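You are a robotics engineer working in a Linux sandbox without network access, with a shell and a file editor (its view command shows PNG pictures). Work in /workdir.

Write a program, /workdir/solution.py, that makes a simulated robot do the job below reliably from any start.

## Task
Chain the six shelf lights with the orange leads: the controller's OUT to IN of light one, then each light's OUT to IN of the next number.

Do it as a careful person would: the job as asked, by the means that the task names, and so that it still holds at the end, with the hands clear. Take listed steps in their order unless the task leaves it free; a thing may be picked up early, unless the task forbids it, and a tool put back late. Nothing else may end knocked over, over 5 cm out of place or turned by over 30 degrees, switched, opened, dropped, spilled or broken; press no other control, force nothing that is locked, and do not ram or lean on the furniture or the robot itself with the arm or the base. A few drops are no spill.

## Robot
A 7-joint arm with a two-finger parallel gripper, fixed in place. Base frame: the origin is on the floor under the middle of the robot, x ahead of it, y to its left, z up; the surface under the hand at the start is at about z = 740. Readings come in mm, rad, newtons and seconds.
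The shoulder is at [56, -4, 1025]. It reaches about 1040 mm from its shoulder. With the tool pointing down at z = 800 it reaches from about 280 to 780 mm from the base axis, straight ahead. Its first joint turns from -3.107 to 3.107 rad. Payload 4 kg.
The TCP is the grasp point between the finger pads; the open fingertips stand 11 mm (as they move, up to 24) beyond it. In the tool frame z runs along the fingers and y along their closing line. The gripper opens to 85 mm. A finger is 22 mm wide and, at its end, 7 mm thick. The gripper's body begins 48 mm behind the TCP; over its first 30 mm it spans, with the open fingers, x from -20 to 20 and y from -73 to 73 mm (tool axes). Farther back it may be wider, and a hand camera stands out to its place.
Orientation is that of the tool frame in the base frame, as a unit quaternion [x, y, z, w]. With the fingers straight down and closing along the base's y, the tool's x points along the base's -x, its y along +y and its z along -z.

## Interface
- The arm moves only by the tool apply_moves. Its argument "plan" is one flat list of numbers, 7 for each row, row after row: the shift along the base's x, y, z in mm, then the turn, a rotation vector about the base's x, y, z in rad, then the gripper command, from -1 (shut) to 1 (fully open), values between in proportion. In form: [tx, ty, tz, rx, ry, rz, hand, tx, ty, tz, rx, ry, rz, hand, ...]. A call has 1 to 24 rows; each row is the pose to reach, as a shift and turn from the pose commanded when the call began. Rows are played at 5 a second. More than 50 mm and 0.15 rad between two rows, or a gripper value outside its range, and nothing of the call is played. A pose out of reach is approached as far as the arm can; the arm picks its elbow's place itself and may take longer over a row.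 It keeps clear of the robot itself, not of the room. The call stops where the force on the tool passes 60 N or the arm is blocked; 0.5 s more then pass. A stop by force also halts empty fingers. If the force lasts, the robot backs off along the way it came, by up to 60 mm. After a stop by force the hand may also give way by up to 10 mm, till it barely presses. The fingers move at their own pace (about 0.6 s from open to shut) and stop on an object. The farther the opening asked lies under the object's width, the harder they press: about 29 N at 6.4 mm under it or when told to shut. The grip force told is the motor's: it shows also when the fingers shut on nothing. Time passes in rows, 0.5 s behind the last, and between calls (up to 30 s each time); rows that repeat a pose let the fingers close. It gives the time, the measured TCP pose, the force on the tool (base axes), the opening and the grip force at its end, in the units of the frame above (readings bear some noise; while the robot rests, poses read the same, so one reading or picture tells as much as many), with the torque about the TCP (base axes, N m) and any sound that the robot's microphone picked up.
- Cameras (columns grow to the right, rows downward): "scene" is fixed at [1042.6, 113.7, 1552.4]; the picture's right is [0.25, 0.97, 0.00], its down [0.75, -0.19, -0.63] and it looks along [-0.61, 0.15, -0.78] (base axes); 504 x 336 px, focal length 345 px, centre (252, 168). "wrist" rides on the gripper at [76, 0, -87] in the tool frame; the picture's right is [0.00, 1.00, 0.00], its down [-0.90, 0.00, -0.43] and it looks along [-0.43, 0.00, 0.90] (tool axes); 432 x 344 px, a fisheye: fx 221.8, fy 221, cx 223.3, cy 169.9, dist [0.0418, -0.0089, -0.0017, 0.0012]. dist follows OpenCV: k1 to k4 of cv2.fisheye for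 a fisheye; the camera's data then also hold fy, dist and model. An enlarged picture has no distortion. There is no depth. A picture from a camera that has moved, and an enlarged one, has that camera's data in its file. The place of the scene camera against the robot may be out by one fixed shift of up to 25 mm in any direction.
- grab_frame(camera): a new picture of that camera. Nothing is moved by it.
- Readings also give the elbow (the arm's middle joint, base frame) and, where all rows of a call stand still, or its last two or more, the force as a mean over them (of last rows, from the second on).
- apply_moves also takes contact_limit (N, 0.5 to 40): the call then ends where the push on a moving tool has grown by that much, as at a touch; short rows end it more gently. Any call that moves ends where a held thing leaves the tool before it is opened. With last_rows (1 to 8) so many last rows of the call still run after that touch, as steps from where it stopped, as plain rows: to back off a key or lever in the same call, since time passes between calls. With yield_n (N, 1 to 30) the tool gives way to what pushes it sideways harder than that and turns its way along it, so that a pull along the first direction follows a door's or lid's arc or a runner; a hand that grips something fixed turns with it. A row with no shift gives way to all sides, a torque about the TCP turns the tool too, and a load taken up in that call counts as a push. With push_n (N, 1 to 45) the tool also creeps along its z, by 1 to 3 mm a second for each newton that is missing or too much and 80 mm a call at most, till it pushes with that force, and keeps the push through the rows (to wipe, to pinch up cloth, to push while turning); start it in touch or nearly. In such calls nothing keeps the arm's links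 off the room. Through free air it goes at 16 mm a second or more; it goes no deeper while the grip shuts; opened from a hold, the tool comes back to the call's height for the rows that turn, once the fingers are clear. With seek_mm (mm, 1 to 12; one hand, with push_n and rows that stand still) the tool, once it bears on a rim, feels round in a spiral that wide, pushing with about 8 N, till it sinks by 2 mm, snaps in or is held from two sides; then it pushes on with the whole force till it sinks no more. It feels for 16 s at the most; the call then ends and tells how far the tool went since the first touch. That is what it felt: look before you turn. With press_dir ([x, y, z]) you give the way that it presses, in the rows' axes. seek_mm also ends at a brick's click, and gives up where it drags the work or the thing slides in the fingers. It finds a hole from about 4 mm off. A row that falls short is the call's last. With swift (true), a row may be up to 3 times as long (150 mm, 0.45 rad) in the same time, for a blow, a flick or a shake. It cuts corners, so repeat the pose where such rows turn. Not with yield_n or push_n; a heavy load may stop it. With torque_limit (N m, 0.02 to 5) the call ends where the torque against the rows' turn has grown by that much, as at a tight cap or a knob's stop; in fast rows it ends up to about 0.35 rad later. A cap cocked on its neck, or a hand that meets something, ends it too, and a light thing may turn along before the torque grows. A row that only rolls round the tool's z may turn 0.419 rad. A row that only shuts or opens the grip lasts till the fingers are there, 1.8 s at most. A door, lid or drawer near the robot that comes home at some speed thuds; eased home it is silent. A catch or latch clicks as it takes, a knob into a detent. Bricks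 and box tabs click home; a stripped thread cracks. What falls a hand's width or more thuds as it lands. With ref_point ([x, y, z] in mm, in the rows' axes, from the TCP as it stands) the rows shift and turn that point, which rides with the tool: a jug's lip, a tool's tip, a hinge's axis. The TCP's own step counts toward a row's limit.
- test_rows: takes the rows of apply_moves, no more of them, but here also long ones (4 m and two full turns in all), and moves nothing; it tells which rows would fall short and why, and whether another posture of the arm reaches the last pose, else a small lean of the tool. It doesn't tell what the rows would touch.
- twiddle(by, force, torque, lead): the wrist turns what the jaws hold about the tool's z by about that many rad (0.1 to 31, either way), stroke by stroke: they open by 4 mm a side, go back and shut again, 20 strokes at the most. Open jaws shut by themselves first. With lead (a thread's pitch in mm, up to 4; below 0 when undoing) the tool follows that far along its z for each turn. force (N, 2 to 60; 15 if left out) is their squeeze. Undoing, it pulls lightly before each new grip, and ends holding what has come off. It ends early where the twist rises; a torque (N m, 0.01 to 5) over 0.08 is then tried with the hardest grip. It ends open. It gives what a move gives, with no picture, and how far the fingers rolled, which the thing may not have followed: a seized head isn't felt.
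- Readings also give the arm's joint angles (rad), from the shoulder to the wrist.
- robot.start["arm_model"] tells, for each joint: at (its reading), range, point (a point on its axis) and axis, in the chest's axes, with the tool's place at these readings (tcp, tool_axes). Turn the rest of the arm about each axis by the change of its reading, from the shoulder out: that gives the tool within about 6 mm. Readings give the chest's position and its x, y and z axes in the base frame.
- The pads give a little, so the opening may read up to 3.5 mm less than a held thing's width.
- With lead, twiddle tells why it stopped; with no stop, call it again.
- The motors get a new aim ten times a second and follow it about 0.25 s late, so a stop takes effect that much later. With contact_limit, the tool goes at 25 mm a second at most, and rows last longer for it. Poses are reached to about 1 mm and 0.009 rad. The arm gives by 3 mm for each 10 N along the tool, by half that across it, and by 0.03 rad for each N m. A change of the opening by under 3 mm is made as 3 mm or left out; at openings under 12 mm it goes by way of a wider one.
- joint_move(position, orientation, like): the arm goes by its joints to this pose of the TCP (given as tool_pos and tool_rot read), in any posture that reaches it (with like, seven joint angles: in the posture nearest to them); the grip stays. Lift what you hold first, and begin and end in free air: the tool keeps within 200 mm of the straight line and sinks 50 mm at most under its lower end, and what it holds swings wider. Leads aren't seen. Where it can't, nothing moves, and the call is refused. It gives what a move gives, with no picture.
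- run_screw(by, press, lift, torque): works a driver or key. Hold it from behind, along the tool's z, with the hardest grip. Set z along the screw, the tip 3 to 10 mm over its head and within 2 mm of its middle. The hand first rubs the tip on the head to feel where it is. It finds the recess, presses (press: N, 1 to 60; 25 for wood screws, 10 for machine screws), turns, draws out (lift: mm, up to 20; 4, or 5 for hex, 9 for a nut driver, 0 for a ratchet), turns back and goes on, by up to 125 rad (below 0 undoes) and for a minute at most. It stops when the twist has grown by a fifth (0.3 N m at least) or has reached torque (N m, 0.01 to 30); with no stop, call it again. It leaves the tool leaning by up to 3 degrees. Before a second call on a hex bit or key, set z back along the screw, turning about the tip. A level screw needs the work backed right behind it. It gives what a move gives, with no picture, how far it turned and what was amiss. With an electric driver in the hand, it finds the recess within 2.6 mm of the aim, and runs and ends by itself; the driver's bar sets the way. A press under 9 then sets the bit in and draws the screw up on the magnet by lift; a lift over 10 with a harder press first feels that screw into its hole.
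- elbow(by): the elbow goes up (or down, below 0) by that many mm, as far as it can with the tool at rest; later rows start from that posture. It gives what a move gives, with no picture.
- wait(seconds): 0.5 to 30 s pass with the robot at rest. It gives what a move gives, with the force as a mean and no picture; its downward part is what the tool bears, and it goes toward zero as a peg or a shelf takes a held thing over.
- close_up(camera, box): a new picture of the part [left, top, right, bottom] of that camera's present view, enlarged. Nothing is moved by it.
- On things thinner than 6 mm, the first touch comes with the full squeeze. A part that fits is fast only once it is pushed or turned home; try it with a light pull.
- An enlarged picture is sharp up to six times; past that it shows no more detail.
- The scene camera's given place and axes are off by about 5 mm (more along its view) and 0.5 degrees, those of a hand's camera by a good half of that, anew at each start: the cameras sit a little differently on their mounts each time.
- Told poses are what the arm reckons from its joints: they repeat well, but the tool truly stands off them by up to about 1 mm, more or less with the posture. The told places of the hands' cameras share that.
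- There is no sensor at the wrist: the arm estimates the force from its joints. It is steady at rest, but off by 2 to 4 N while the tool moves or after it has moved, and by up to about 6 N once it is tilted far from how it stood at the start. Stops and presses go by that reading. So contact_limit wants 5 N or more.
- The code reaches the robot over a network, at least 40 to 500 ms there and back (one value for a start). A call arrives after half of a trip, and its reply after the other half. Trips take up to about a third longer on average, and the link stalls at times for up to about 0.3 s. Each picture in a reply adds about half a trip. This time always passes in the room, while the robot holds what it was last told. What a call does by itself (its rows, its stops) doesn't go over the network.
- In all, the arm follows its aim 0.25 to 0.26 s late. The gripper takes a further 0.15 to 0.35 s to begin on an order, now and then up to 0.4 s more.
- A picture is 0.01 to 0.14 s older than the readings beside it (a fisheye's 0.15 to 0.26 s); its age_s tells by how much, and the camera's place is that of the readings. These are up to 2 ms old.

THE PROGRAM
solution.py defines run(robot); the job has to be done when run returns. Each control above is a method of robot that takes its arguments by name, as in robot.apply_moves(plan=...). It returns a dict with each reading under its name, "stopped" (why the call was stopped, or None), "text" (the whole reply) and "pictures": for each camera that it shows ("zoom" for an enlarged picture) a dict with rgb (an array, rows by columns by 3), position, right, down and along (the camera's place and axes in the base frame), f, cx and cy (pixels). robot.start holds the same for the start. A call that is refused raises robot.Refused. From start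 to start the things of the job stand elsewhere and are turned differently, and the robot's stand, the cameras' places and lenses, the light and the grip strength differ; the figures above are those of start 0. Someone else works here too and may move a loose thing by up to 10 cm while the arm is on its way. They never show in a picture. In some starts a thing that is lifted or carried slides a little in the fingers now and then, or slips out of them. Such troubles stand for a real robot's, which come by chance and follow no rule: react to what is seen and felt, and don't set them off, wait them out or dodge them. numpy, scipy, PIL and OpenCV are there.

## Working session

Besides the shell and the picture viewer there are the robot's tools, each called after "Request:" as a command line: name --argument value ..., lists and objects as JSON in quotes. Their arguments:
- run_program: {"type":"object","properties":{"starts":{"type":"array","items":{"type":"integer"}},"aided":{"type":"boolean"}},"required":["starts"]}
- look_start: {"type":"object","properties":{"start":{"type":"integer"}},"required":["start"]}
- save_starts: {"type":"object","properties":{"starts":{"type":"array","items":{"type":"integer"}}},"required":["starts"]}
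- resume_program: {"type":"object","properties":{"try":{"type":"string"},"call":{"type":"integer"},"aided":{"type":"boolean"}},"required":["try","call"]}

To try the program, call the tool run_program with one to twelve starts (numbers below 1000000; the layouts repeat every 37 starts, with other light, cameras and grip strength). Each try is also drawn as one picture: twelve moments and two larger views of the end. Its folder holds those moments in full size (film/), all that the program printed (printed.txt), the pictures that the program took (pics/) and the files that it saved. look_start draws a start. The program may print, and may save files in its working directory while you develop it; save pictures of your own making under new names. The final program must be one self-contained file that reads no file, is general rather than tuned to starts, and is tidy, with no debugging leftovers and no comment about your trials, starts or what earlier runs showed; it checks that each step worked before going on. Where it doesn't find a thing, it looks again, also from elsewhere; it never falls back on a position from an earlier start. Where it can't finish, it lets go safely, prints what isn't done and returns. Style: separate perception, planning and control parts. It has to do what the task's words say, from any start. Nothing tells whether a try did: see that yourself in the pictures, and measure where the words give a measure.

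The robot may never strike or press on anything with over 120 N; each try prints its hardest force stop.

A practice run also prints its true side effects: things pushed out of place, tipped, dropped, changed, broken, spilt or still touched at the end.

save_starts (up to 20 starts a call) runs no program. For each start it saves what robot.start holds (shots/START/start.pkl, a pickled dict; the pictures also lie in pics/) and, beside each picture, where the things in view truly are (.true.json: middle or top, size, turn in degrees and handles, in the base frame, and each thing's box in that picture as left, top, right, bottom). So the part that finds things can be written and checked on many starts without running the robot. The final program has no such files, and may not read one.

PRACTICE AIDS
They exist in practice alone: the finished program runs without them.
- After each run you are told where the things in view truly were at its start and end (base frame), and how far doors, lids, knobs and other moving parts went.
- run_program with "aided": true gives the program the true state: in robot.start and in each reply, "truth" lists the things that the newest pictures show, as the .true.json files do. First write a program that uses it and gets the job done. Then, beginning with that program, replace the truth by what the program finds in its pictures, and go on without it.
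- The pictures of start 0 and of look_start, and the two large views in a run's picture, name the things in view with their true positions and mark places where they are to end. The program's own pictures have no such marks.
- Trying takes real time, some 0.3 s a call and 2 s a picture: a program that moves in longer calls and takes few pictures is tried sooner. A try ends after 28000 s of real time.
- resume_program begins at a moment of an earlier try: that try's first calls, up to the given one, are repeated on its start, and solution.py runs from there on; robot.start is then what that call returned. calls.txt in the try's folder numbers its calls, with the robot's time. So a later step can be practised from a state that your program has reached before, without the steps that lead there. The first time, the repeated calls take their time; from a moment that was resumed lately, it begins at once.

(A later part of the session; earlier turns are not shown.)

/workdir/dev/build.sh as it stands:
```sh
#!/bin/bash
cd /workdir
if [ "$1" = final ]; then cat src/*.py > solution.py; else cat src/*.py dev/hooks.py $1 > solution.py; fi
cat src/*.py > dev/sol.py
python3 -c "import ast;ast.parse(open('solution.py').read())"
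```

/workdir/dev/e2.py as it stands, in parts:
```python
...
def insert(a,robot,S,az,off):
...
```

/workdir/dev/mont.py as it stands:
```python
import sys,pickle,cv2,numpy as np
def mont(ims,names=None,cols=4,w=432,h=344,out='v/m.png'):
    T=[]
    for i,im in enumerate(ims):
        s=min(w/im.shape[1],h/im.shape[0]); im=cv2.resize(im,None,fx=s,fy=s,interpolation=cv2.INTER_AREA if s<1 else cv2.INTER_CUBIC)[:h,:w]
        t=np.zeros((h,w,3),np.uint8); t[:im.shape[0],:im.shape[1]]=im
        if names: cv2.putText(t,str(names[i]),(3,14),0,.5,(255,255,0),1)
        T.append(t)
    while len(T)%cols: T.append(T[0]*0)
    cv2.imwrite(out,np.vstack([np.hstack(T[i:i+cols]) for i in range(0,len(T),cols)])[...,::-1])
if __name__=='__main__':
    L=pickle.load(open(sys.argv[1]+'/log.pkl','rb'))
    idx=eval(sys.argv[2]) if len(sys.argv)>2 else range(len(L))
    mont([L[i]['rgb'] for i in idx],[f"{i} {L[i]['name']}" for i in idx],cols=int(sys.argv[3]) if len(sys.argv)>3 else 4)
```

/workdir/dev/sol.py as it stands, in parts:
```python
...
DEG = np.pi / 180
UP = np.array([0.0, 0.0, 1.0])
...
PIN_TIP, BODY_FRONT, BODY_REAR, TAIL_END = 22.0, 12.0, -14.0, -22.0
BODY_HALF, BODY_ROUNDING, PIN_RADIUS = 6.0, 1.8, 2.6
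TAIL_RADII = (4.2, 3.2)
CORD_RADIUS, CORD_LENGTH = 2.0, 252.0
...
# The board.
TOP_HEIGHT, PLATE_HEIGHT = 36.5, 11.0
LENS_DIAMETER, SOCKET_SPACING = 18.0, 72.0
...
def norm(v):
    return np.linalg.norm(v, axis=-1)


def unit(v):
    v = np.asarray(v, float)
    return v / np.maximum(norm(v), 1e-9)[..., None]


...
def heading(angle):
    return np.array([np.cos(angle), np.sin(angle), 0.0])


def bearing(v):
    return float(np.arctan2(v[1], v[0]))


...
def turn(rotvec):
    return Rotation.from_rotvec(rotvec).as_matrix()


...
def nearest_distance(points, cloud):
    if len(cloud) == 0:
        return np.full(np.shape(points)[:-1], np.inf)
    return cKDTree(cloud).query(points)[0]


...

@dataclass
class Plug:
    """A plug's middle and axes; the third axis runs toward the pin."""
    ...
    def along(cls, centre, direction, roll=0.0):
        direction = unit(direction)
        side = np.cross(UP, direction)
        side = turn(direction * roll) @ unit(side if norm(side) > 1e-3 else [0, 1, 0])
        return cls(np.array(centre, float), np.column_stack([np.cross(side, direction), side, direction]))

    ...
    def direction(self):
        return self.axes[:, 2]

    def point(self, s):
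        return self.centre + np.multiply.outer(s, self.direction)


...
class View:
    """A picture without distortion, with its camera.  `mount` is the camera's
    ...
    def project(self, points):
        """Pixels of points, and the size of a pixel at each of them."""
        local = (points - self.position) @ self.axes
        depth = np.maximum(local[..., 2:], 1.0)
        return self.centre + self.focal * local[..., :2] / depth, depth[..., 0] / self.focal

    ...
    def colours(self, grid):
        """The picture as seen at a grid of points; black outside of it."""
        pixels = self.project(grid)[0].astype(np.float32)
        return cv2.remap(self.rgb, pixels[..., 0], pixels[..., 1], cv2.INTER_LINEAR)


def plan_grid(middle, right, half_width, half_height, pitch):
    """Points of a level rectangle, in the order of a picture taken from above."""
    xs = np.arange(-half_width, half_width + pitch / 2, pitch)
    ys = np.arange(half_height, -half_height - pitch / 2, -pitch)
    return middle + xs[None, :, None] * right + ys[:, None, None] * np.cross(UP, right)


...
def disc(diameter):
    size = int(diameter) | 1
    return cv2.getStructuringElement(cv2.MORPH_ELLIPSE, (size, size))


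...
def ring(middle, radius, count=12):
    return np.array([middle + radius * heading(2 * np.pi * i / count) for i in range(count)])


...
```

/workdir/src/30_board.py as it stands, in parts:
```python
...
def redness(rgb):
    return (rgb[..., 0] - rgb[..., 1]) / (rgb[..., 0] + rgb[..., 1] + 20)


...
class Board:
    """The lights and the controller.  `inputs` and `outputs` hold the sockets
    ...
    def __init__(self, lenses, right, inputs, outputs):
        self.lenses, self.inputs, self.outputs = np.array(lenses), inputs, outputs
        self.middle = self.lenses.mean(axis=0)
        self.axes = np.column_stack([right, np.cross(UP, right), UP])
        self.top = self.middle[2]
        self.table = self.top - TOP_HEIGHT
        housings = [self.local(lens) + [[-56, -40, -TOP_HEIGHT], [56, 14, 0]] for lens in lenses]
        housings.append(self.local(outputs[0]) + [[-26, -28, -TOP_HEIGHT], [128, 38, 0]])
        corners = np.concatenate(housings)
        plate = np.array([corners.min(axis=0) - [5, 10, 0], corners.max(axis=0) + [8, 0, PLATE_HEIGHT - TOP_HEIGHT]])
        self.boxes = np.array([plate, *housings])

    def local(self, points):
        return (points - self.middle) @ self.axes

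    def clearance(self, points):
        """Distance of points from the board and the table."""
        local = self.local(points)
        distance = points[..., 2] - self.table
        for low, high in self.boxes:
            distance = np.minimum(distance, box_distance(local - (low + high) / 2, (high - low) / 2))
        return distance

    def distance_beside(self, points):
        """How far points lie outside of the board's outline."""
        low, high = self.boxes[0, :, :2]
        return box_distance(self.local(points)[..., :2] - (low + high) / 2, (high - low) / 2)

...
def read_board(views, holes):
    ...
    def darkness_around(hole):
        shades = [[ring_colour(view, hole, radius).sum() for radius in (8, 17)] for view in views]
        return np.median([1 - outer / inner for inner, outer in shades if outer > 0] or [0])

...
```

View /workdir/v/m.png

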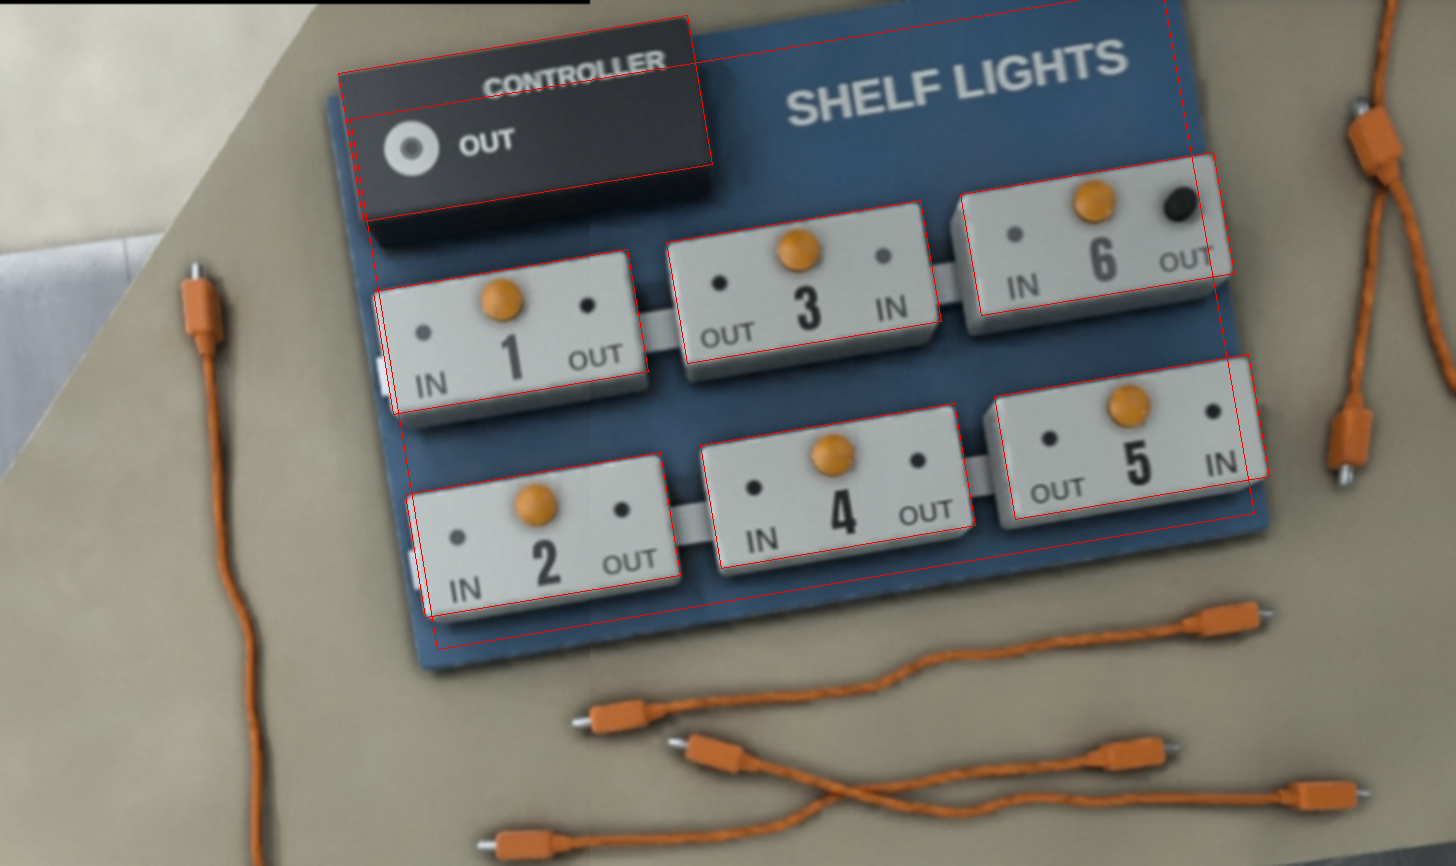

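```bash
cd /workdir && python3 - <<'E'
import re
s=open('src/30_board.py').read()
s=s.replace("corners.min(axis=0) - [5, 10, 0], corners.max(axis=0) + [8, 0, PLATE_HEIGHT - TOP_HEIGHT]","corners.min(axis=0) - [12, 17, 0], corners.max(axis=0) + [15, 9, PLATE_HEIGHT - TOP_HEIGHT]")
s=s.replace("for inner, outer in shades if outer > 0]","for inner, outer in shades if min(inner, outer) > 0]")
open('src/30_board.py','w').write(s)
E
dev/build.sh; cat > dev/t8.py <<'E'
import sys,pickle,json,time; sys.path.insert(0,'dev')
from sol import *
from mont import mont
np.set_printoptions(precision=2,suppress=True,linewidth=200)
I=[]
for i in (0,1,2,3,7,10,11):
    o=pickle.load(open(f'runs/010_start{i}/out.pkl','rb')); m,w,b=pickle.load(open(f'runs/010_start{i}/board.pkl','rb')); b=Board(*b)
    V=[View(p,m,w) for p in o['cal']]
    sc=[]
    for h in np.arange(4,20,.5):
        g=plan_grid(b.inputs[6]+b.axes@[-30,75,h-TOP_HEIGHT],b.axes[:,0],40,14,.5)
        P=[v.colours(g).mean(2).ravel() for v in V]; P=[p for p in P if p.min()>1]
        sc.append((np.corrcoef(P).mean(),h))
    V=[View(p,m,w) for p in o['sur'][0]+o['sur'][1]]
    r=np.concatenate([redness(v.rgb)[ndimage.binary_erosion(redness(v.rgb)>.13)] for v in V[3:]])
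    ln=np.array([redness(v.colours(ring(l+UP*2,5)[None])).ravel() for v in V[:3] for l in b.lenses]).ravel(); ln=ln[ln!=0]
    print(i,max(sc),'cord',np.percentile(r,[5,25,50,75,95]),'lens',np.percentile(ln,[5,50,95]),'bg',np.percentile(redness(V[3].rgb),[50,90]))
    v=V[0]; I.append(np.dstack([np.clip(redness(v.rgb)*700+30,0,255)]*3).astype(np.uint8))
mont(I[:6],cols=3,w=560,h=335)
E
python3 dev/t8.py
```

```text
0 (np.float64(0.9805833658583885), np.float64(12.5)) cord [0.19 0.23 0.26 0.28 0.29] lens [0.17 0.2  0.21] bg [0.03 0.04]
1 (np.float64(0.9791501787268566), np.float64(12.5)) cord [0.18 0.22 0.26 0.28 0.3 ] lens [0.17 0.2  0.22] bg [0.02 0.04]
2 (np.float64(0.9823574443250572), np.float64(12.5)) cord [0.19 0.22 0.26 0.28 0.29] lens [0.17 0.2  0.22] bg [0.03 0.04]
3 (np.float64(0.9757485875671121), np.float64(12.5)) cord [0.19 0.23 0.26 0.28 0.29] lens [0.17 0.2  0.22] bg [0.03 0.04]
7 (np.float64(0.9516109328766694), np.float64(12.5)) cord [0.18 0.22 0.26 0.28 0.3 ] lens [0.17 0.2  0.22] bg [0.03 0.04]
10 (np.float64(0.9755744299292979), np.float64(13.0)) cord [0.19 0.22 0.26 0.28 0.29] lens [0.17 0.2  0.22] bg [0.03 0.04]
11 (np.float64(0.9764003023538795), np.float64(12.5)) cord [0.19 0.22 0.25 0.27 0.29] lens [0.17 0.2  0.21] bg [0.02 0.04]
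```

View /workdir/v/m.png

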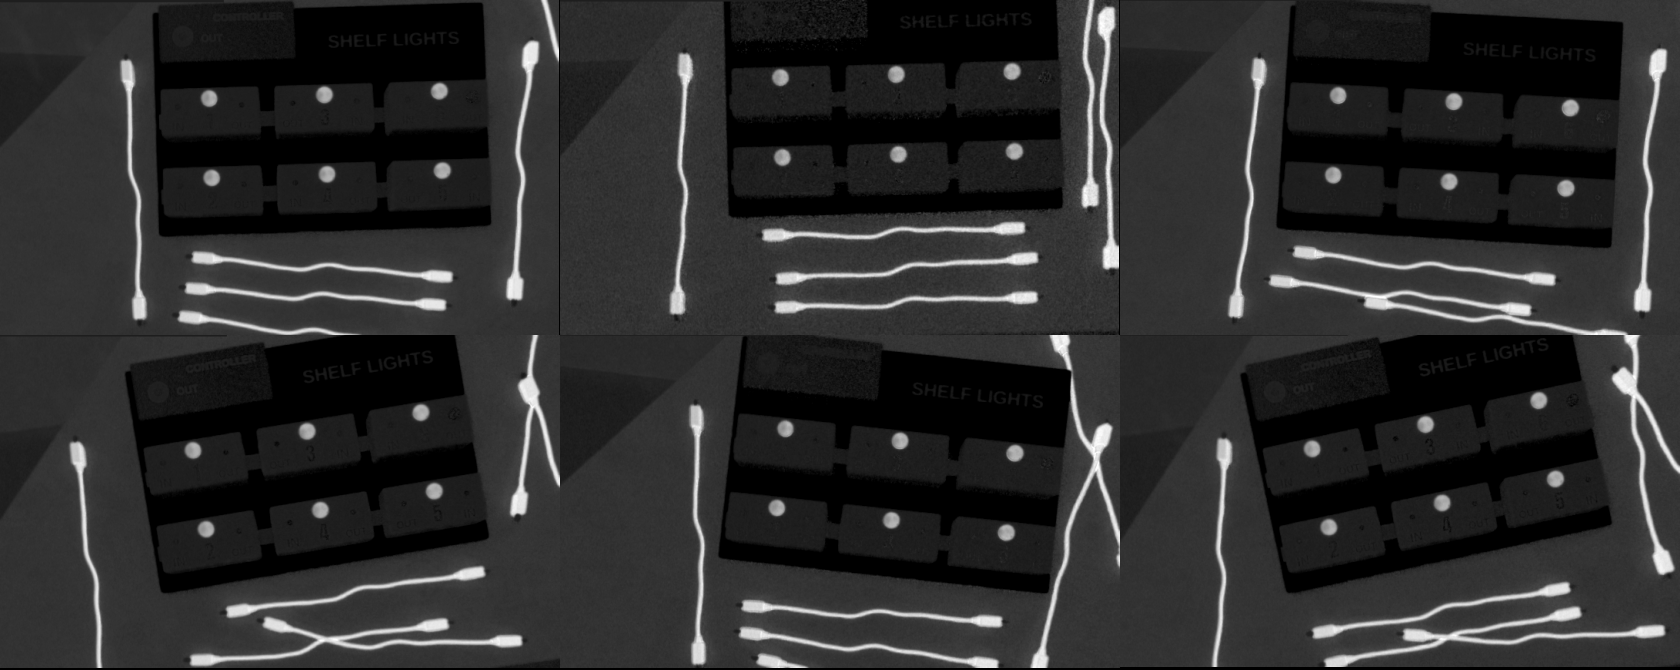

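```bash
cd /workdir && sed -i 's/TOP_HEIGHT, PLATE_HEIGHT = 36.5, 11.0/TOP_HEIGHT, PLATE_HEIGHT = 36.5, 12.0/' src/10_base.py && cat > src/40_leads.py <<'E'
# --------------------------------------------------------------------------
# Perception: plugs and cords
# --------------------------------------------------------------------------

class Outline:
    """The orange parts of a view, as a distance from their edge."""

    ORANGE, AMBER_HUE = 0.14, 0.445

    def __init__(self, view, board):
        self.view = view
        rgb = cv2.GaussianBlur(view.rgb, (0, 0), 0.5)
        self.size = np.array(rgb.shape[1::-1])
        rays = view.rays(np.stack(np.meshgrid(*map(np.arange, self.size)), axis=-1))
        self.sight = np.where(view.rgb.max(axis=2) > 0, board.sight(view.position, rays), 0)
        smooth = cv2.GaussianBlur(rgb, (0, 0), 0.8)
        amber = smooth[..., 1] - smooth[..., 2] > self.AMBER_HUE * (smooth[..., 0] - smooth[..., 2])
        at_lens = np.any([norm(np.cross(lens + 2 * UP - view.position, rays)) < 0.68 * LENS_DIAMETER
                          for lens in board.lenses], axis=0)
        strength = np.where(amber & at_lens, 0, redness(rgb)).astype(np.float32)
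        fine = (cv2.resize(strength, None, fx=3, fy=3) > self.ORANGE).astype(np.uint8)
        inward, outside = (cv2.distanceTransform(m, cv2.DIST_L2, cv2.DIST_MASK_PRECISE) for m in (fine, 1 - fine))
        self.inside = cv2.blur(np.where(fine, inward - 0.5, 0.5 - outside), (3, 3))[1::3, 1::3] / 3

    def room(self, points):
        """Radius of the biggest ball round each point that looks all orange; NaN where it isn't seen."""
        pixels, pixel_size = self.view.project(points)
        within = np.clip(pixels, 0, self.size - 1)
        inside = ndimage.map_coordinates(self.inside, [within[..., 1], within[..., 0]], order=1)
        columns, rows = np.moveaxis(np.rint(within).astype(int), -1, 0)
        seen = (within == pixels).all(axis=-1) & (norm(points - self.view.position) < self.sight[rows, columns] + 6)
        return np.where(seen, inside * pixel_size, np.nan)

    def ridge_rays(self):
        """Rays through the middle lines of the orange parts."""
        ridge = (self.inside > 0.5) & (self.inside > cv2.dilate(self.inside, disc(3)) - 0.35)
        return self.view.rays(np.argwhere(ridge)[:, ::-1])


@dataclass
class Lead:
    """Two plugs and the line of the cord from the first to the second."""
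    plugs: tuple
    cord: np.ndarray
    doubt: float = 0.0

    def reversed(self):
        return Lead(self.plugs[::-1], self.cord[::-1], self.doubt)


def sphere_directions(count):
    z = 1 - 2 * (np.arange(count) + 0.5) / count
    angle = np.arange(count) * np.pi * (3 - np.sqrt(5))
    return np.column_stack([np.sqrt(1 - z * z) * np.cos(angle), np.sqrt(1 - z * z) * np.sin(angle), z])


class PlugShape:
    """Probe points inside of a plug, and how far each lies from its outline."""

    half = np.array([BODY_HALF, BODY_HALF, (BODY_FRONT - BODY_REAR) / 2]) - BODY_ROUNDING
    middle = np.array([0, 0, (BODY_FRONT + BODY_REAR) / 2])
    edges = [p for p in itertools.product((-1, 0, 1), (-1, 0, 1), (-1, -0.5, 0, 0.5, 1)) if sum(np.abs(p) == 1) >= 2]
    probes = np.vstack([middle + half * edges, np.outer([TAIL_END + 4, TAIL_END + 2, TAIL_END - 3, TAIL_END - 6], UP)])
    least_room = np.r_[np.full(len(edges), BODY_ROUNDING), np.mean(TAIL_RADII), TAIL_RADII[1], CORD_RADIUS, CORD_RADIUS]

    @classmethod
    def body_room(cls, probes, sight):
        """Distance of points from the body's outline, all in the plug's axes, as seen along `sight`."""
        normals = unit(np.cross(sight[..., None, :] + 1e-6, np.eye(3)))
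        extent = np.abs(normals) @ cls.half
        return (extent[..., None] - np.abs(normals @ (probes - cls.middle).T)).min(axis=-2) + BODY_ROUNDING

    @classmethod
    def room(cls, sight):
        return np.maximum(cls.body_room(cls.probes, sight), cls.least_room)


class Sighting:
    """Plugs and cords in space, rebuilt from views of the same place."""

    def __init__(self, views, board):
        self.views, self.board = views, board
        self.outlines = [Outline(view, board) for view in views]
        self.eyes = np.array([view.position for view in views]).reshape(-1, 3)

    def rooms(self, points):
        return np.array([outline.room(points) for outline in self.outlines])

    def cloud(self, reach=230.0):
        """Points that look orange from all sides, and the thickness at each."""
        points, thickness = [np.zeros((0, 3))], [np.zeros(0)]
        heights = self.board.table + np.arange(0, reach, 2.0)
        for outline in self.outlines:
            rays, eye = outline.ridge_rays()[:, None], outline.view.position
            trials = eye + rays * (heights[:, None] - eye[2]) / np.minimum(rays[..., 2:], -0.05)
            rooms = self.rooms(trials)
            witnesses = np.isfinite(rooms).sum(axis=0)
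            room = np.nan_to_num(rooms, nan=np.inf).min(axis=0)
            lying = heights < self.board.table + 2 * BODY_HALF + 4
            room[witnesses < np.where(lying, 2, min(3, max(2, len(self.views))))] = -1
            peak = (room > 0.6) & (room == ndimage.maximum_filter1d(room, 9, axis=1))
            points.append(trials[peak])
            thickness.append(room[peak])
        return np.concatenate(points), np.concatenate(thickness)

    def plug_errors(self, centre, axes):
        expected = PlugShape.room(unit(centre - self.eyes) @ axes)
        return self.rooms(centre + PlugShape.probes @ axes.T) - expected

    def misfit(self, plug):
        """How badly a plug matches: missing orange counts in full, orange round about less so."""
        errors = self.plug_errors(plug.centre, plug.axes)
        if np.isfinite(errors).mean(axis=1).sum() < min(1.6, 0.8 * len(self.views)):
            return np.inf
        pin = np.outer([PIN_TIP - 6, PIN_TIP - 3, PIN_TIP], UP)
        beyond = PlugShape.body_room(pin, unit(plug.centre - self.eyes) @ plug.axes)
        stray = np.nan_to_num(np.clip(self.rooms(plug.centre + pin @ plug.axes.T) - np.maximum(beyond, -2), 0, 2))
        costs = np.where(errors < 0, np.minimum(-errors, 5), np.minimum(errors, 1.2))
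        body, tail = np.split(costs, [len(PlugShape.edges)], axis=1)
        return np.nanmean(body) + 0.4 * np.nan_to_num(tail, nan=0.5).mean() + 0.15 * stray.mean()

    def refined(self, plug, stiffness=(0.02, 0.02, 0.02, 0.5, 0.5, 0.5)):
        """The plug moved to where its outline matches the views best."""
        def moved(x):
            return Plug(plug.centre + x[:3], turn(x[3:6]) @ plug.axes)

        def residuals(x):
            trial = moved(x)
            errors = np.nan_to_num(self.plug_errors(trial.centre, trial.axes) - x[6]).ravel()
            softened = np.where(errors > 0, errors / np.sqrt(1 + errors ** 2), errors / (1 + errors ** 2) ** 0.25)
            return np.r_[softened, x[:6] * stiffness, 6 * x[6]]

        steps = np.diag([0.3, 0.3, 0.3, 0.02, 0.02, 0.02, 0.1])
        fit = least_squares(residuals, np.zeros(7), x_scale=steps.diagonal() * 5, max_nfev=25, ftol=1e-3,
                            jac=lambda x: np.column_stack([(residuals(x + h) - residuals(x - h)) / (2 * h.sum()) for h in steps]))
        best = moved(fit.x)
        best.misfit = self.misfit(best)
        return best

    def plug_at(self, seed):
        """The plug that best explains a thick spot."""
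        directions = sphere_directions(500)
        shifts = np.array([-6.0, -3, 0, 3, 6])
        stations = np.array([-28, -22, -18, -8, -1, 6, 10, 16, 19.0])
        profile = np.array([2, 2.6, 3.7, 6, 6, 6, 2, -1, -1])
        points = seed + directions[:, None, None] * (shifts[:, None] + stations)[..., None]
        errors = np.nan_to_num(self.rooms(points) - profile)
        costs = np.where(errors < 0, np.minimum(-errors, 6) * (profile > 0), 0.4 * np.minimum(errors, 3)).sum(axis=(0, 3))
        trials = []
        for _ in range(3):
            i, j = np.unravel_index(costs.argmin(), costs.shape)
            rolled = [Plug.along(seed + shifts[j] * directions[i], directions[i], roll * DEG) for roll in (0, 30, 60)]
            trials.append(self.refined(min(rolled, key=self.misfit)))
            costs[directions @ directions[i] > 0.8] = np.inf
            if trials[-1].misfit < 0.45:
                break
        return min(trials, key=lambda plug: plug.misfit)

    def plugs(self, points, thickness, known=()):
        """The plugs in a cloud, apart from those that are known."""
        found = []
        seeds = points[np.argsort(-thickness)[:np.sum(thickness > 4.3)]]
        seeds = seeds[nearest_distance(seeds, body_points(known)) > 9]
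        while len(seeds) and len(found) < 40:
            found.append(self.plug_at(seeds[0]))
            explained = body_points(found[-1:] if found[-1].misfit < 0.7 else [])
            seeds = seeds[nearest_distance(seeds, np.vstack([seeds[0], explained])) > 9]
        kept = []
        for plug in sorted(found, key=lambda plug: plug.misfit):
            apart = nearest_distance(body_points([plug]), body_points([*kept, *known])).min() > 8
            if plug.misfit < 1.15 and apart and self.board.clearance(plug.centre) > 1:
                kept.append(plug)
        return kept

    def cords_from(self, plug, others, step=6.0, beam=260):
        """Follow a plug's cord; give the likeliest way to each other plug that it may lead to."""
        bends = np.array([[0, 0]] + [size * heading((i + size * 3) * np.pi / 4)[:2] for size in (0.12, 0.28, 0.55) for i in range(8)])
        bend_costs = 5.0 * norm(bends) ** 2
        paths, ways, costs = plug.point(TAIL_END)[None, None], -plug.direction[None], np.zeros(1)
        best = {}
        for length in np.arange(step, 1.15 * CORD_LENGTH, step):
            side = unit(np.cross(ways, [0.01, 0.02, 1]))
            turned = unit(ways[:, None] + bends @ np.stack([side, np.cross(ways, side)], axis=1))
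            points = (paths[:, -1:] + step * turned).reshape(-1, 3)
            lack = np.nan_to_num(np.clip(0.8 * CORD_RADIUS - self.rooms(points), 0, 5), nan=1.0)
            sunk = np.clip(1 - self.board.clearance(points), 0, 5)
            totals = (costs[:, None] + bend_costs).ravel() + 0.5 * (lack ** 2).mean(axis=0) + 0.2 * sunk ** 2
            order = np.argsort(totals)[:6 * beam]
            cells = np.rint(np.hstack([points[order] / 2, turned.reshape(-1, 3)[order] * 4]))
            order = order[np.sort(np.unique(cells, axis=0, return_index=True)[1])][:beam]
            paths = np.concatenate([paths[order // len(bends)], points[order, None]], axis=1)
            ways, costs = turned.reshape(-1, 3)[order], totals[order]
            for k, other in enumerate(others):
                offset = other.point(TAIL_END) - paths[:, -1]
                ahead = offset @ other.direction
                miss = norm(offset - np.clip(ahead, 0, step)[:, None] * other.direction)
                doubts = costs + 0.3 * miss ** 2 + 6 * (1 - ways @ other.direction) + ((length + ahead - CORD_LENGTH) / 8) ** 2
                if other is not plug and doubts.min() < (best[k].doubt if k in best else 70):
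                    best[k] = Lead((plug, other), paths[doubts.argmin()], doubts.min())
        return list(best.values())

    def leads(self, plugs):
        """Pair plugs up by their cords."""
        options = sorted((lead for plug in plugs for lead in self.cords_from(plug, plugs)), key=lambda lead: lead.doubt)
        leads = []
        for option in options:
            if not any(a is b for lead in leads for a in lead.plugs for b in option.plugs):
                leads.append(option)
        return leads


def body_points(plugs):
    return np.reshape([plug.point(np.linspace(BODY_REAR + 3, BODY_FRONT - 3, 5)) for plug in plugs], (-1, 3))


E
python3 - <<'E'
s=open('/workdir/src/30_board.py').read()
s=s.replace('''    def distance_beside(''','''    def sight(self, eye, rays):
        """How far rays go before they meet the board."""
        start, inverse = self.local(eye), 1 / (rays @ self.axes + 1e-9).astype(np.float32)
        distance = np.full(rays.shape[:-1], np.inf)
        for low, high in (self.boxes - start).astype(np.float32):
            first, second = np.moveaxis(low * inverse, -1, 0), np.moveaxis(high * inverse, -1, 0)
            enter, leave = np.minimum(first, second).max(axis=0), np.maximum(first, second).min(axis=0)
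            distance = np.where((0 < enter) & (enter < leave), np.minimum(distance, enter), distance)
        return distance

    def distance_beside(''')
open('/workdir/src/30_board.py','w').write(s)
s=open('/workdir/src/10_base.py').read()
s=s.replace("@dataclass\nclass Plug","@dataclass(eq=False)\nclass Plug")
open('/workdir/src/10_base.py','w').write(s)
s=open('/workdir/src/40_leads.py').read()
s=s.replace("@dataclass\nclass Lead","@dataclass(eq=False)\nclass Lead")
open('/workdir/src/40_leads.py','w').write(s)
E
cat > dev/util.py <<'E'
import sys,pickle,json,time,glob; sys.path.insert(0,'/workdir/dev')
from sol import *
from mont import mont
np.set_printoptions(precision=1,suppress=True,linewidth=200)
def true_plugs(T): return [t for t in T if t['name']=='orange plug']
def cmp(p,T):
    T=true_plugs(T)
    if not T: return 'no truth'
    t=min(T,key=lambda t:norm(np.array(t['centre'])-p.centre)); e=p.centre-t['centre']
    if norm(e)>15: return 'NONE'
    return f"err {e} along {e@p.direction:.1f} dyaw {(bearing(p.direction)/DEG-t['yaw']+45)%90-45:.0f} tilt {np.arccos(abs(p.direction[2]))/DEG:.0f}/{t.get('tilt')}"
def draw(v,plugs=(),leads=(),cloud=None,k=2):
    im=cv2.resize(np.clip(v.rgb,0,255).astype(np.uint8),None,fx=k,fy=k,interpolation=cv2.INTER_CUBIC)
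    P=lambda x:np.round((v.project(np.array(x))[0]+.5)*k-.5).astype(np.int32)
    if cloud is not None:
        for q in P(cloud): cv2.circle(im,tuple(map(int,q)),0,(255,255,255))
    for n,l in enumerate(leads): cv2.polylines(im,[P(l.cord)],False,[(0,255,0),(0,255,255),(255,0,255),(0,0,255),(255,255,255),(255,255,0)][n%6])
    for p in plugs:
        for z in (BODY_FRONT,BODY_REAR): cv2.polylines(im,[P(p.centre+np.array([[6,6,z],[6,-6,z],[-6,-6,z],[-6,6,z]])@p.axes.T)],True,(0,0,255))
        cv2.polylines(im,[P(p.point(np.array([0,22.])))],False,(0,255,0)); cv2.putText(im,f'{p.misfit:.2f}',tuple(map(int,P(p.centre)+12)),0,.6,(255,255,255),1)
    return im
E
cat > dev/t9.py <<'E'
from util import *
I=[]
for i in (0,1,2,3,7,10,11):
    o=pickle.load(open(f'runs/010_start{i}/out.pkl','rb')); m,w,b=pickle.load(open(f'runs/010_start{i}/board.pkl','rb')); b=Board(*b)
    T=json.load(open(f'shots/{i}/pics/000_scene.true.json'))['things']
    for k in (0,1):
        t0=time.time(); S=Sighting([View(p,m,w) for p in o['sur'][k]],b); t1=time.time()
        c,th=S.cloud(); t2=time.time(); P=S.plugs(c,th); t3=time.time(); L=S.leads(P); t4=time.time()
        print(i,k,len(c),np.diff([t0,t1,t2,t3,t4]),[(P.index(l.plugs[0]),P.index(l.plugs[1]),round(l.doubt),round(norm(np.diff(np.vstack([l.cord,l.plugs[1].point(TAIL_END)]),axis=0)).sum())) for l in L])
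        if i in (2,3,10):
            for p in P: print('   ',p.centre,round(p.misfit,2),cmp(p,T))
            I.append(draw(S.views[0],P,L))
        else: print('    ',[round(float(p.misfit),2) for p in P])
mont(I,cols=2,w=900,h=530)
E
dev/build.sh; python3 dev/t9.py
```

```text
0 0 6448 [1.4 0.3 2.3 3.7] [(0, 4, 1, 246), (1, 3, 2, 246), (5, 6, 2, 246), (7, 8, 3, 248)]
     [0.51, 0.52, 0.54, 0.56, 0.58, 0.59, 0.61, 0.87, 0.88]
0 1 2231 [1.5 0.2 1.1 2.2] [(0, 2, 1, 247), (3, 1, 2, 247)]
     [0.56, 0.58, 0.59, 0.6]
1 0 8362 [1.6 0.4 3.  4.8] [(3, 0, 1, 247), (6, 7, 2, 246), (1, 4, 2, 247), (5, 2, 2, 247)]
     [0.55, 0.57, 0.58, 0.6, 0.62, 0.63, 0.64, 0.78, 0.82, 0.84]
1 1 2949 [1.8 0.1 0.5 1.9] [(3, 1, 1, 248), (0, 2, 2, 246)]
     [0.49, 0.59, 0.61, 0.69]
2 0 6494 [1.6 0.4 7.6 4.3] [(5, 3, 1, 250), (2, 0, 1, 249), (1, 4, 1, 251), (7, 6, 3, 250)]
    [308.7 444.7 745.7] 0.59 err [-0.3  0.7 -0.3] along 0.7 dyaw -2 tilt 89/90
    [263.6 437.8 745.2] 0.63 err [-1.4  0.8 -0.8] along 1.6 dyaw -1 tilt 86/90
    [503.7 228.6 745.6] 0.65 err [ 0.7 -0.4 -0.4] along 0.7 dyaw 2 tilt 90/90
    [414.  651.1 744.3] 0.71 err [ 0.   3.1 -1.7] along 2.1 dyaw -0 tilt 89/90
    [458.  219.6 744.1] 0.74 err [ 1.  -1.4 -1.9] along 1.5 dyaw 2 tilt 82/90
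    [201.2 451.1 744.6] 0.74 err [-1.8  1.1 -1.4] along 0.4 dyaw 3 tilt 88/90
    [575.5 130.  746.2] 0.91 err [0.5 0.  0.2] along -0.4 dyaw -2 tilt 89/90
    [784.7 333.2 744.6] 0.92 err [ 2.7  1.2 -1.4] along 2.7 dyaw 4 tilt 89/90
    [341.2 340.  751.4] 0.98 err [ 8.2 -1.   5.4] along 5.1 dyaw -32 tilt 7/90
    [453.4 225.2 755.8] 1.07 err [-3.6  4.2  9.8] along 1.3 dyaw 4 tilt 54/90
2 1 2313 [1.4 0.1 0.7 1.2] []
    [867.1 352.4 746.6] 0.58 NONE
    [782.9 333.9 745.9] 0.58 err [ 0.9  1.9 -0.1] along 2.0 dyaw -1 tilt 89/90
    [704.1 116.5 745.9] 0.81 NONE
3 0 6378 [1.4 0.3 3.2 4.5] [(0, 5, 1, 249), (1, 2, 1, 249), (4, 3, 1, 248)]
    [339.3 324.2 745. ] 0.55 err [-0.7  0.2 -1. ] along 0.6 dyaw -1 tilt 89/90
    [624.2 124.3 746.2] 0.55 err [ 1.2 -0.7  0.2] along 1.4 dyaw 3 tilt 89/90
    [414.1 325.3 746.2] 0.58 err [0.1 0.3 0.2] along 0.2 dyaw -1 tilt 88/90
    [585.4  38.4 745.8] 0.58 err [ 0.4 -0.6 -0.2] along 0.7 dyaw 2 tilt 89/90
    [427.9 279.3 747.1] 0.62 err [-0.1 -0.7  1.1] along -0.7 dyaw 1 tilt 83/89
    [547.2 121.1 745.4] 0.65 err [ 0.2 -0.9 -0.6] along 0.7 dyaw 3 tilt 84/90
    [448.5 597.7 745.9] 0.81 err [-0.5  1.7 -0.1] along 0.9 dyaw 4 tilt 87/90
    [725.7 131.1 748.1] 0.83 err [0.7 1.1 2.1] along -0.7 dyaw -6 tilt 80/90
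    [843.8 206.7 750.6] 0.99 NONE
    [837.1 189.1 745.8] 1.12 NONE
3 1 2133 [1.4 0.1 1.5 1.7] [(0, 1, 1, 246), (2, 3, 1, 249)]
    [975.7 278.9 747.3] 0.58 err [0.7 1.9 1.3] along 1.6 dyaw -1 tilt 86/90
    [727.  131.2 746.8] 0.7 err [2.  1.2 0.8] along -2.3 dyaw 0 tilt 89/90
    [701.4 -45.3 746. ] 0.77 NONE
    [844.2 206.9 751.6] 0.85 NONE
7 0 6213 [1.5 0.5 4.9 4.5] [(6, 1, 2, 246), (3, 5, 2, 246), (0, 2, 2, 246), (8, 7, 3, 247)]
     [0.53, 0.54, 0.59, 0.63, 0.64, 0.69, 0.71, 0.84, 0.91]
7 1 2100 [1.5 0.1 1.5 1.6] [(1, 0, 2, 246)]
     [0.56, 0.62, 0.75]
10 0 7195 [1.4 0.3 4.5 3.6] [(3, 4, 1, 248), (5, 2, 1, 249), (0, 1, 1, 249), (7, 8, 47, 215)]
    [299.2 285.1 744.7] 0.58 err [ 0.2 -0.9 -1.3] along -0.8 dyaw -2 tilt 89/90
    [512.4  86.9 746.2] 0.61 err [ 1.4 -1.1  0.2] along 1.8 dyaw 2 tilt 89/90
    [277.8 251.  744.2] 0.63 err [-0.2 -1.  -1.8] along -0.5 dyaw -1 tilt 87/90
    [540.  -35.8 746. ] 0.72 err [ 2.  -1.8 -0. ] along 2.7 dyaw 2 tilt 90/90
    [362.3 194.1 745. ] 0.73 err [ 1.3 -0.9 -1. ] along -1.5 dyaw 1 tilt 88/90
    [496.3  58.4 746. ] 0.75 err [ 1.3 -1.6 -0. ] along 2.1 dyaw 1 tilt 90/90
    [403.7 516.2 743.8] 0.79 err [ 0.7  1.2 -2.2] along 1.3 dyaw 0 tilt 88/90
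    [764.7 176.2 745.3] 0.96 err [ 1.7  0.2 -0.7] along 1.2 dyaw -16 tilt 74/89
    [611.7   1.  750.1] 1.02 NONE
10 1 2112 [1.3 0.1 1.1 1.6] [(0, 2, 1, 248), (1, 3, 2, 249)]
    [821.4 205.9 746.2] 0.58 NONE
    [631.6 -78.  747.6] 0.67 err [ 1.6 -1.   1.6] along -0.2 dyaw -1 tilt 89/90
    [615.1   3.6 748.3] 0.72 NONE
    [764.3 176.5 745.2] 0.82 err [ 1.3  0.5 -0.8] along 0.9 dyaw -3 tilt 86/89
11 0 7881 [1.3 0.4 4.3 5.2] [(1, 3, 1, 248), (6, 4, 1, 248), (2, 7, 2, 246), (0, 5, 2, 248), (10, 9, 5, 246)]
     [0.63, 0.63, 0.63, 0.65, 0.66, 0.67, 0.67, 0.8, 0.8, 0.93, 0.93]
11 1 2137 [1.7 0.1 1.3 1.6] [(0, 2, 2, 248)]
     [0.61, 0.67, 0.71]
```

View /workdir/v/m.png

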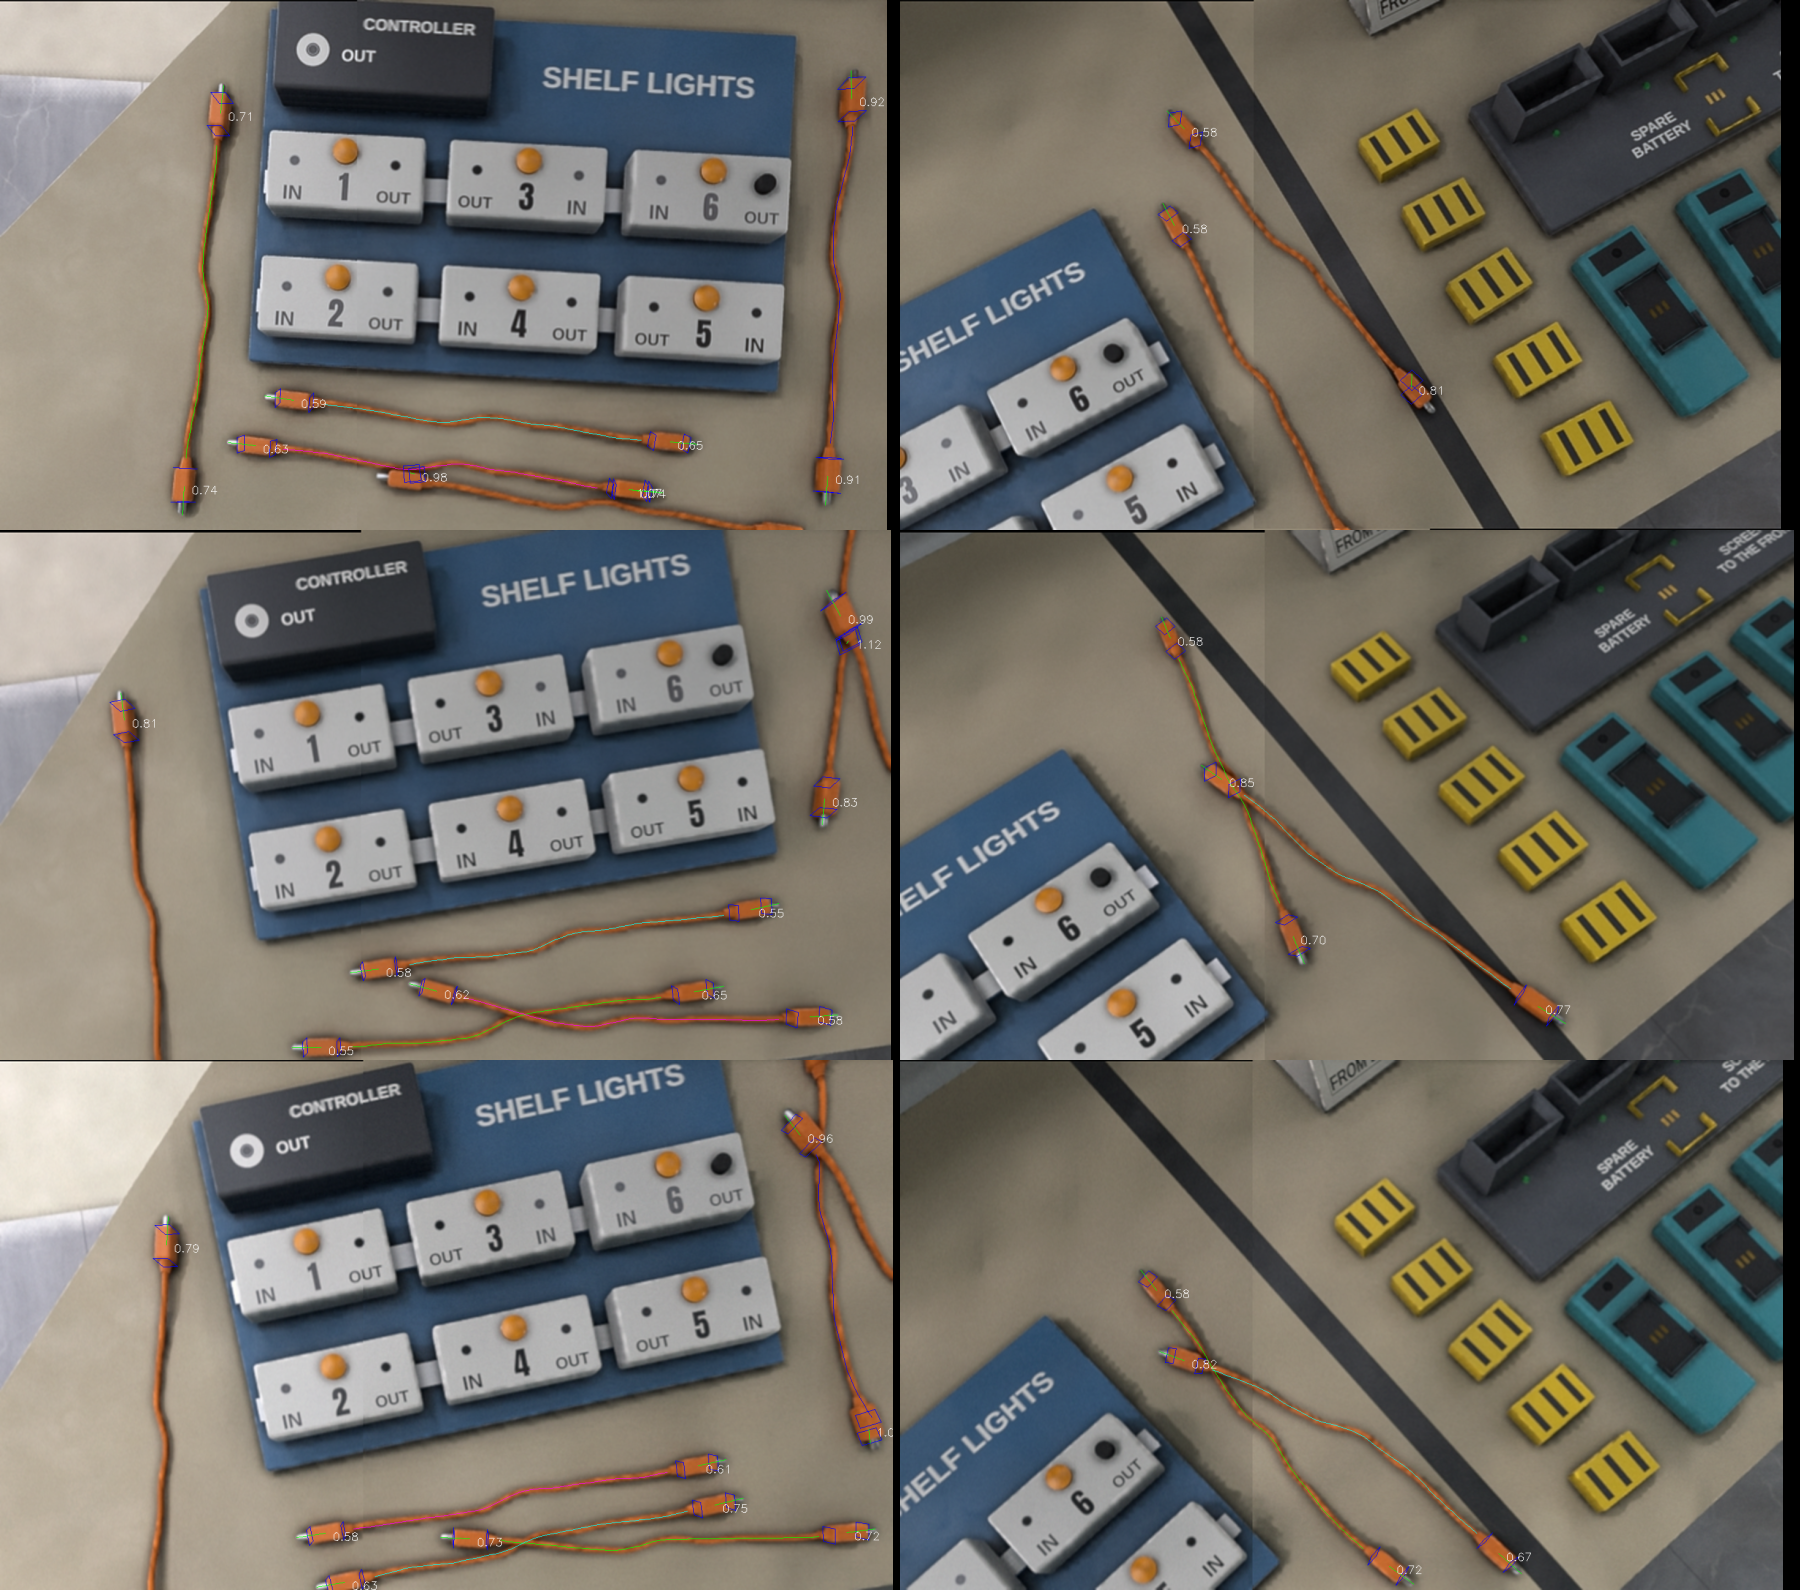

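```bash
cd /workdir && cat > dev/t10.py <<'E'
from util import *
E=[];X=[];I=[]
for i in (0,1,7,11):
    o=pickle.load(open(f'runs/010_start{i}/out.pkl','rb')); m,w,b=pickle.load(open(f'runs/010_start{i}/board.pkl','rb')); b=Board(*b)
    S=Sighting([View(p,m,w) for p in o['sur'][0]],b); c,th=S.cloud(); P=S.plugs(c,th)
    for p in P[:5]:
        e=S.plug_errors(p.centre,p.axes); x=PlugShape.room(unit(p.centre-S.eyes)@p.axes); E+=list(e); X+=list(x)
    print(i,np.nanmean(E[-15:]),np.median(th[th<3.5]), np.round(np.nanmean([S.rooms(p.point(np.arange(-30,22,2.))) for p in P[:5]],axis=(0,1)),1))
E=np.array(E);X=np.array(X); pr=PlugShape.probes
np.set_printoptions(precision=2)
for z in np.unique(pr[:,2]):
    for nm,sel in (('corner',(pr[:,0]!=0)&(pr[:,1]!=0)),('mid',(pr[:,0]==0)|(pr[:,1]==0))):
        k=(pr[:,2]==z)&sel
        if k.any(): e=E[:,k]; x=X[:,k]; print(round(z,1),nm,'edge %.2f %.2f'%(np.nanmean(e[x<2.5]) if (x<2.5).any() else 0,np.nanstd(e[x<2.5]) if (x<2.5).any() else 0),'inner %.2f'%(np.nanmean(e[x>=2.5]) if (x>=2.5).any() else 0))
E
python3 dev/t10.py
```

```text
0 0.35522331353839526 2.025076551752867 [ 2.   2.1  2.2  2.4  2.8  3.4  3.9  4.4  5.   5.8  6.7  7.2  7.3  7.4  7.3  7.3  7.3  7.2  6.8  5.4  3.6  1.7 -0.2 -2.1 -3.9 -5.7]
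1 0.3297059193296201 2.027398475601798 [ 2.1  2.2  2.3  2.5  2.8  3.3  3.9  4.4  5.   5.8  6.7  7.2  7.4  7.3  7.3  7.3  7.3  7.3  6.8  5.3  3.5  1.5 -0.3 -2.2 -4.  -5.9]
7 0.44496034484803 2.0522594162131904 [ 1.9  2.   2.1  2.3  2.8  3.4  3.9  4.4  5.   5.7  6.7  7.2  7.4  7.4  7.5  7.5  7.4  7.3  6.8  5.4  3.5  1.6 -0.3 -2.1 -3.9 -5.8]
11 0.4640029482664137 1.9871978795462881 [ 2.2  2.2  2.4  2.6  3.   3.5  4.   4.5  5.2  5.9  6.8  7.4  7.5  7.5  7.5  7.5  7.5  7.4  7.   5.8  4.   2.   0.  -1.9 -3.8 -5.7]
-28.0 mid edge 0.13 0.28 inner 0.00
-25.0 mid edge 0.32 0.24 inner 0.00
-20.0 mid edge 0.00 0.00 inner 0.20
-18.0 mid edge 0.00 0.00 inner 0.24
-12.2 corner edge 0.55 1.71 inner 1.05
-12.2 mid edge 1.68 1.11 inner 0.39
-6.6 corner edge 0.40 0.50 inner 0.33
-1.0 corner edge 0.39 0.26 inner 0.25
4.6 corner edge 0.26 0.23 inner 0.14
10.2 corner edge -0.32 0.35 inner 0.25
10.2 mid edge 0.55 0.37 inner 0.26
```

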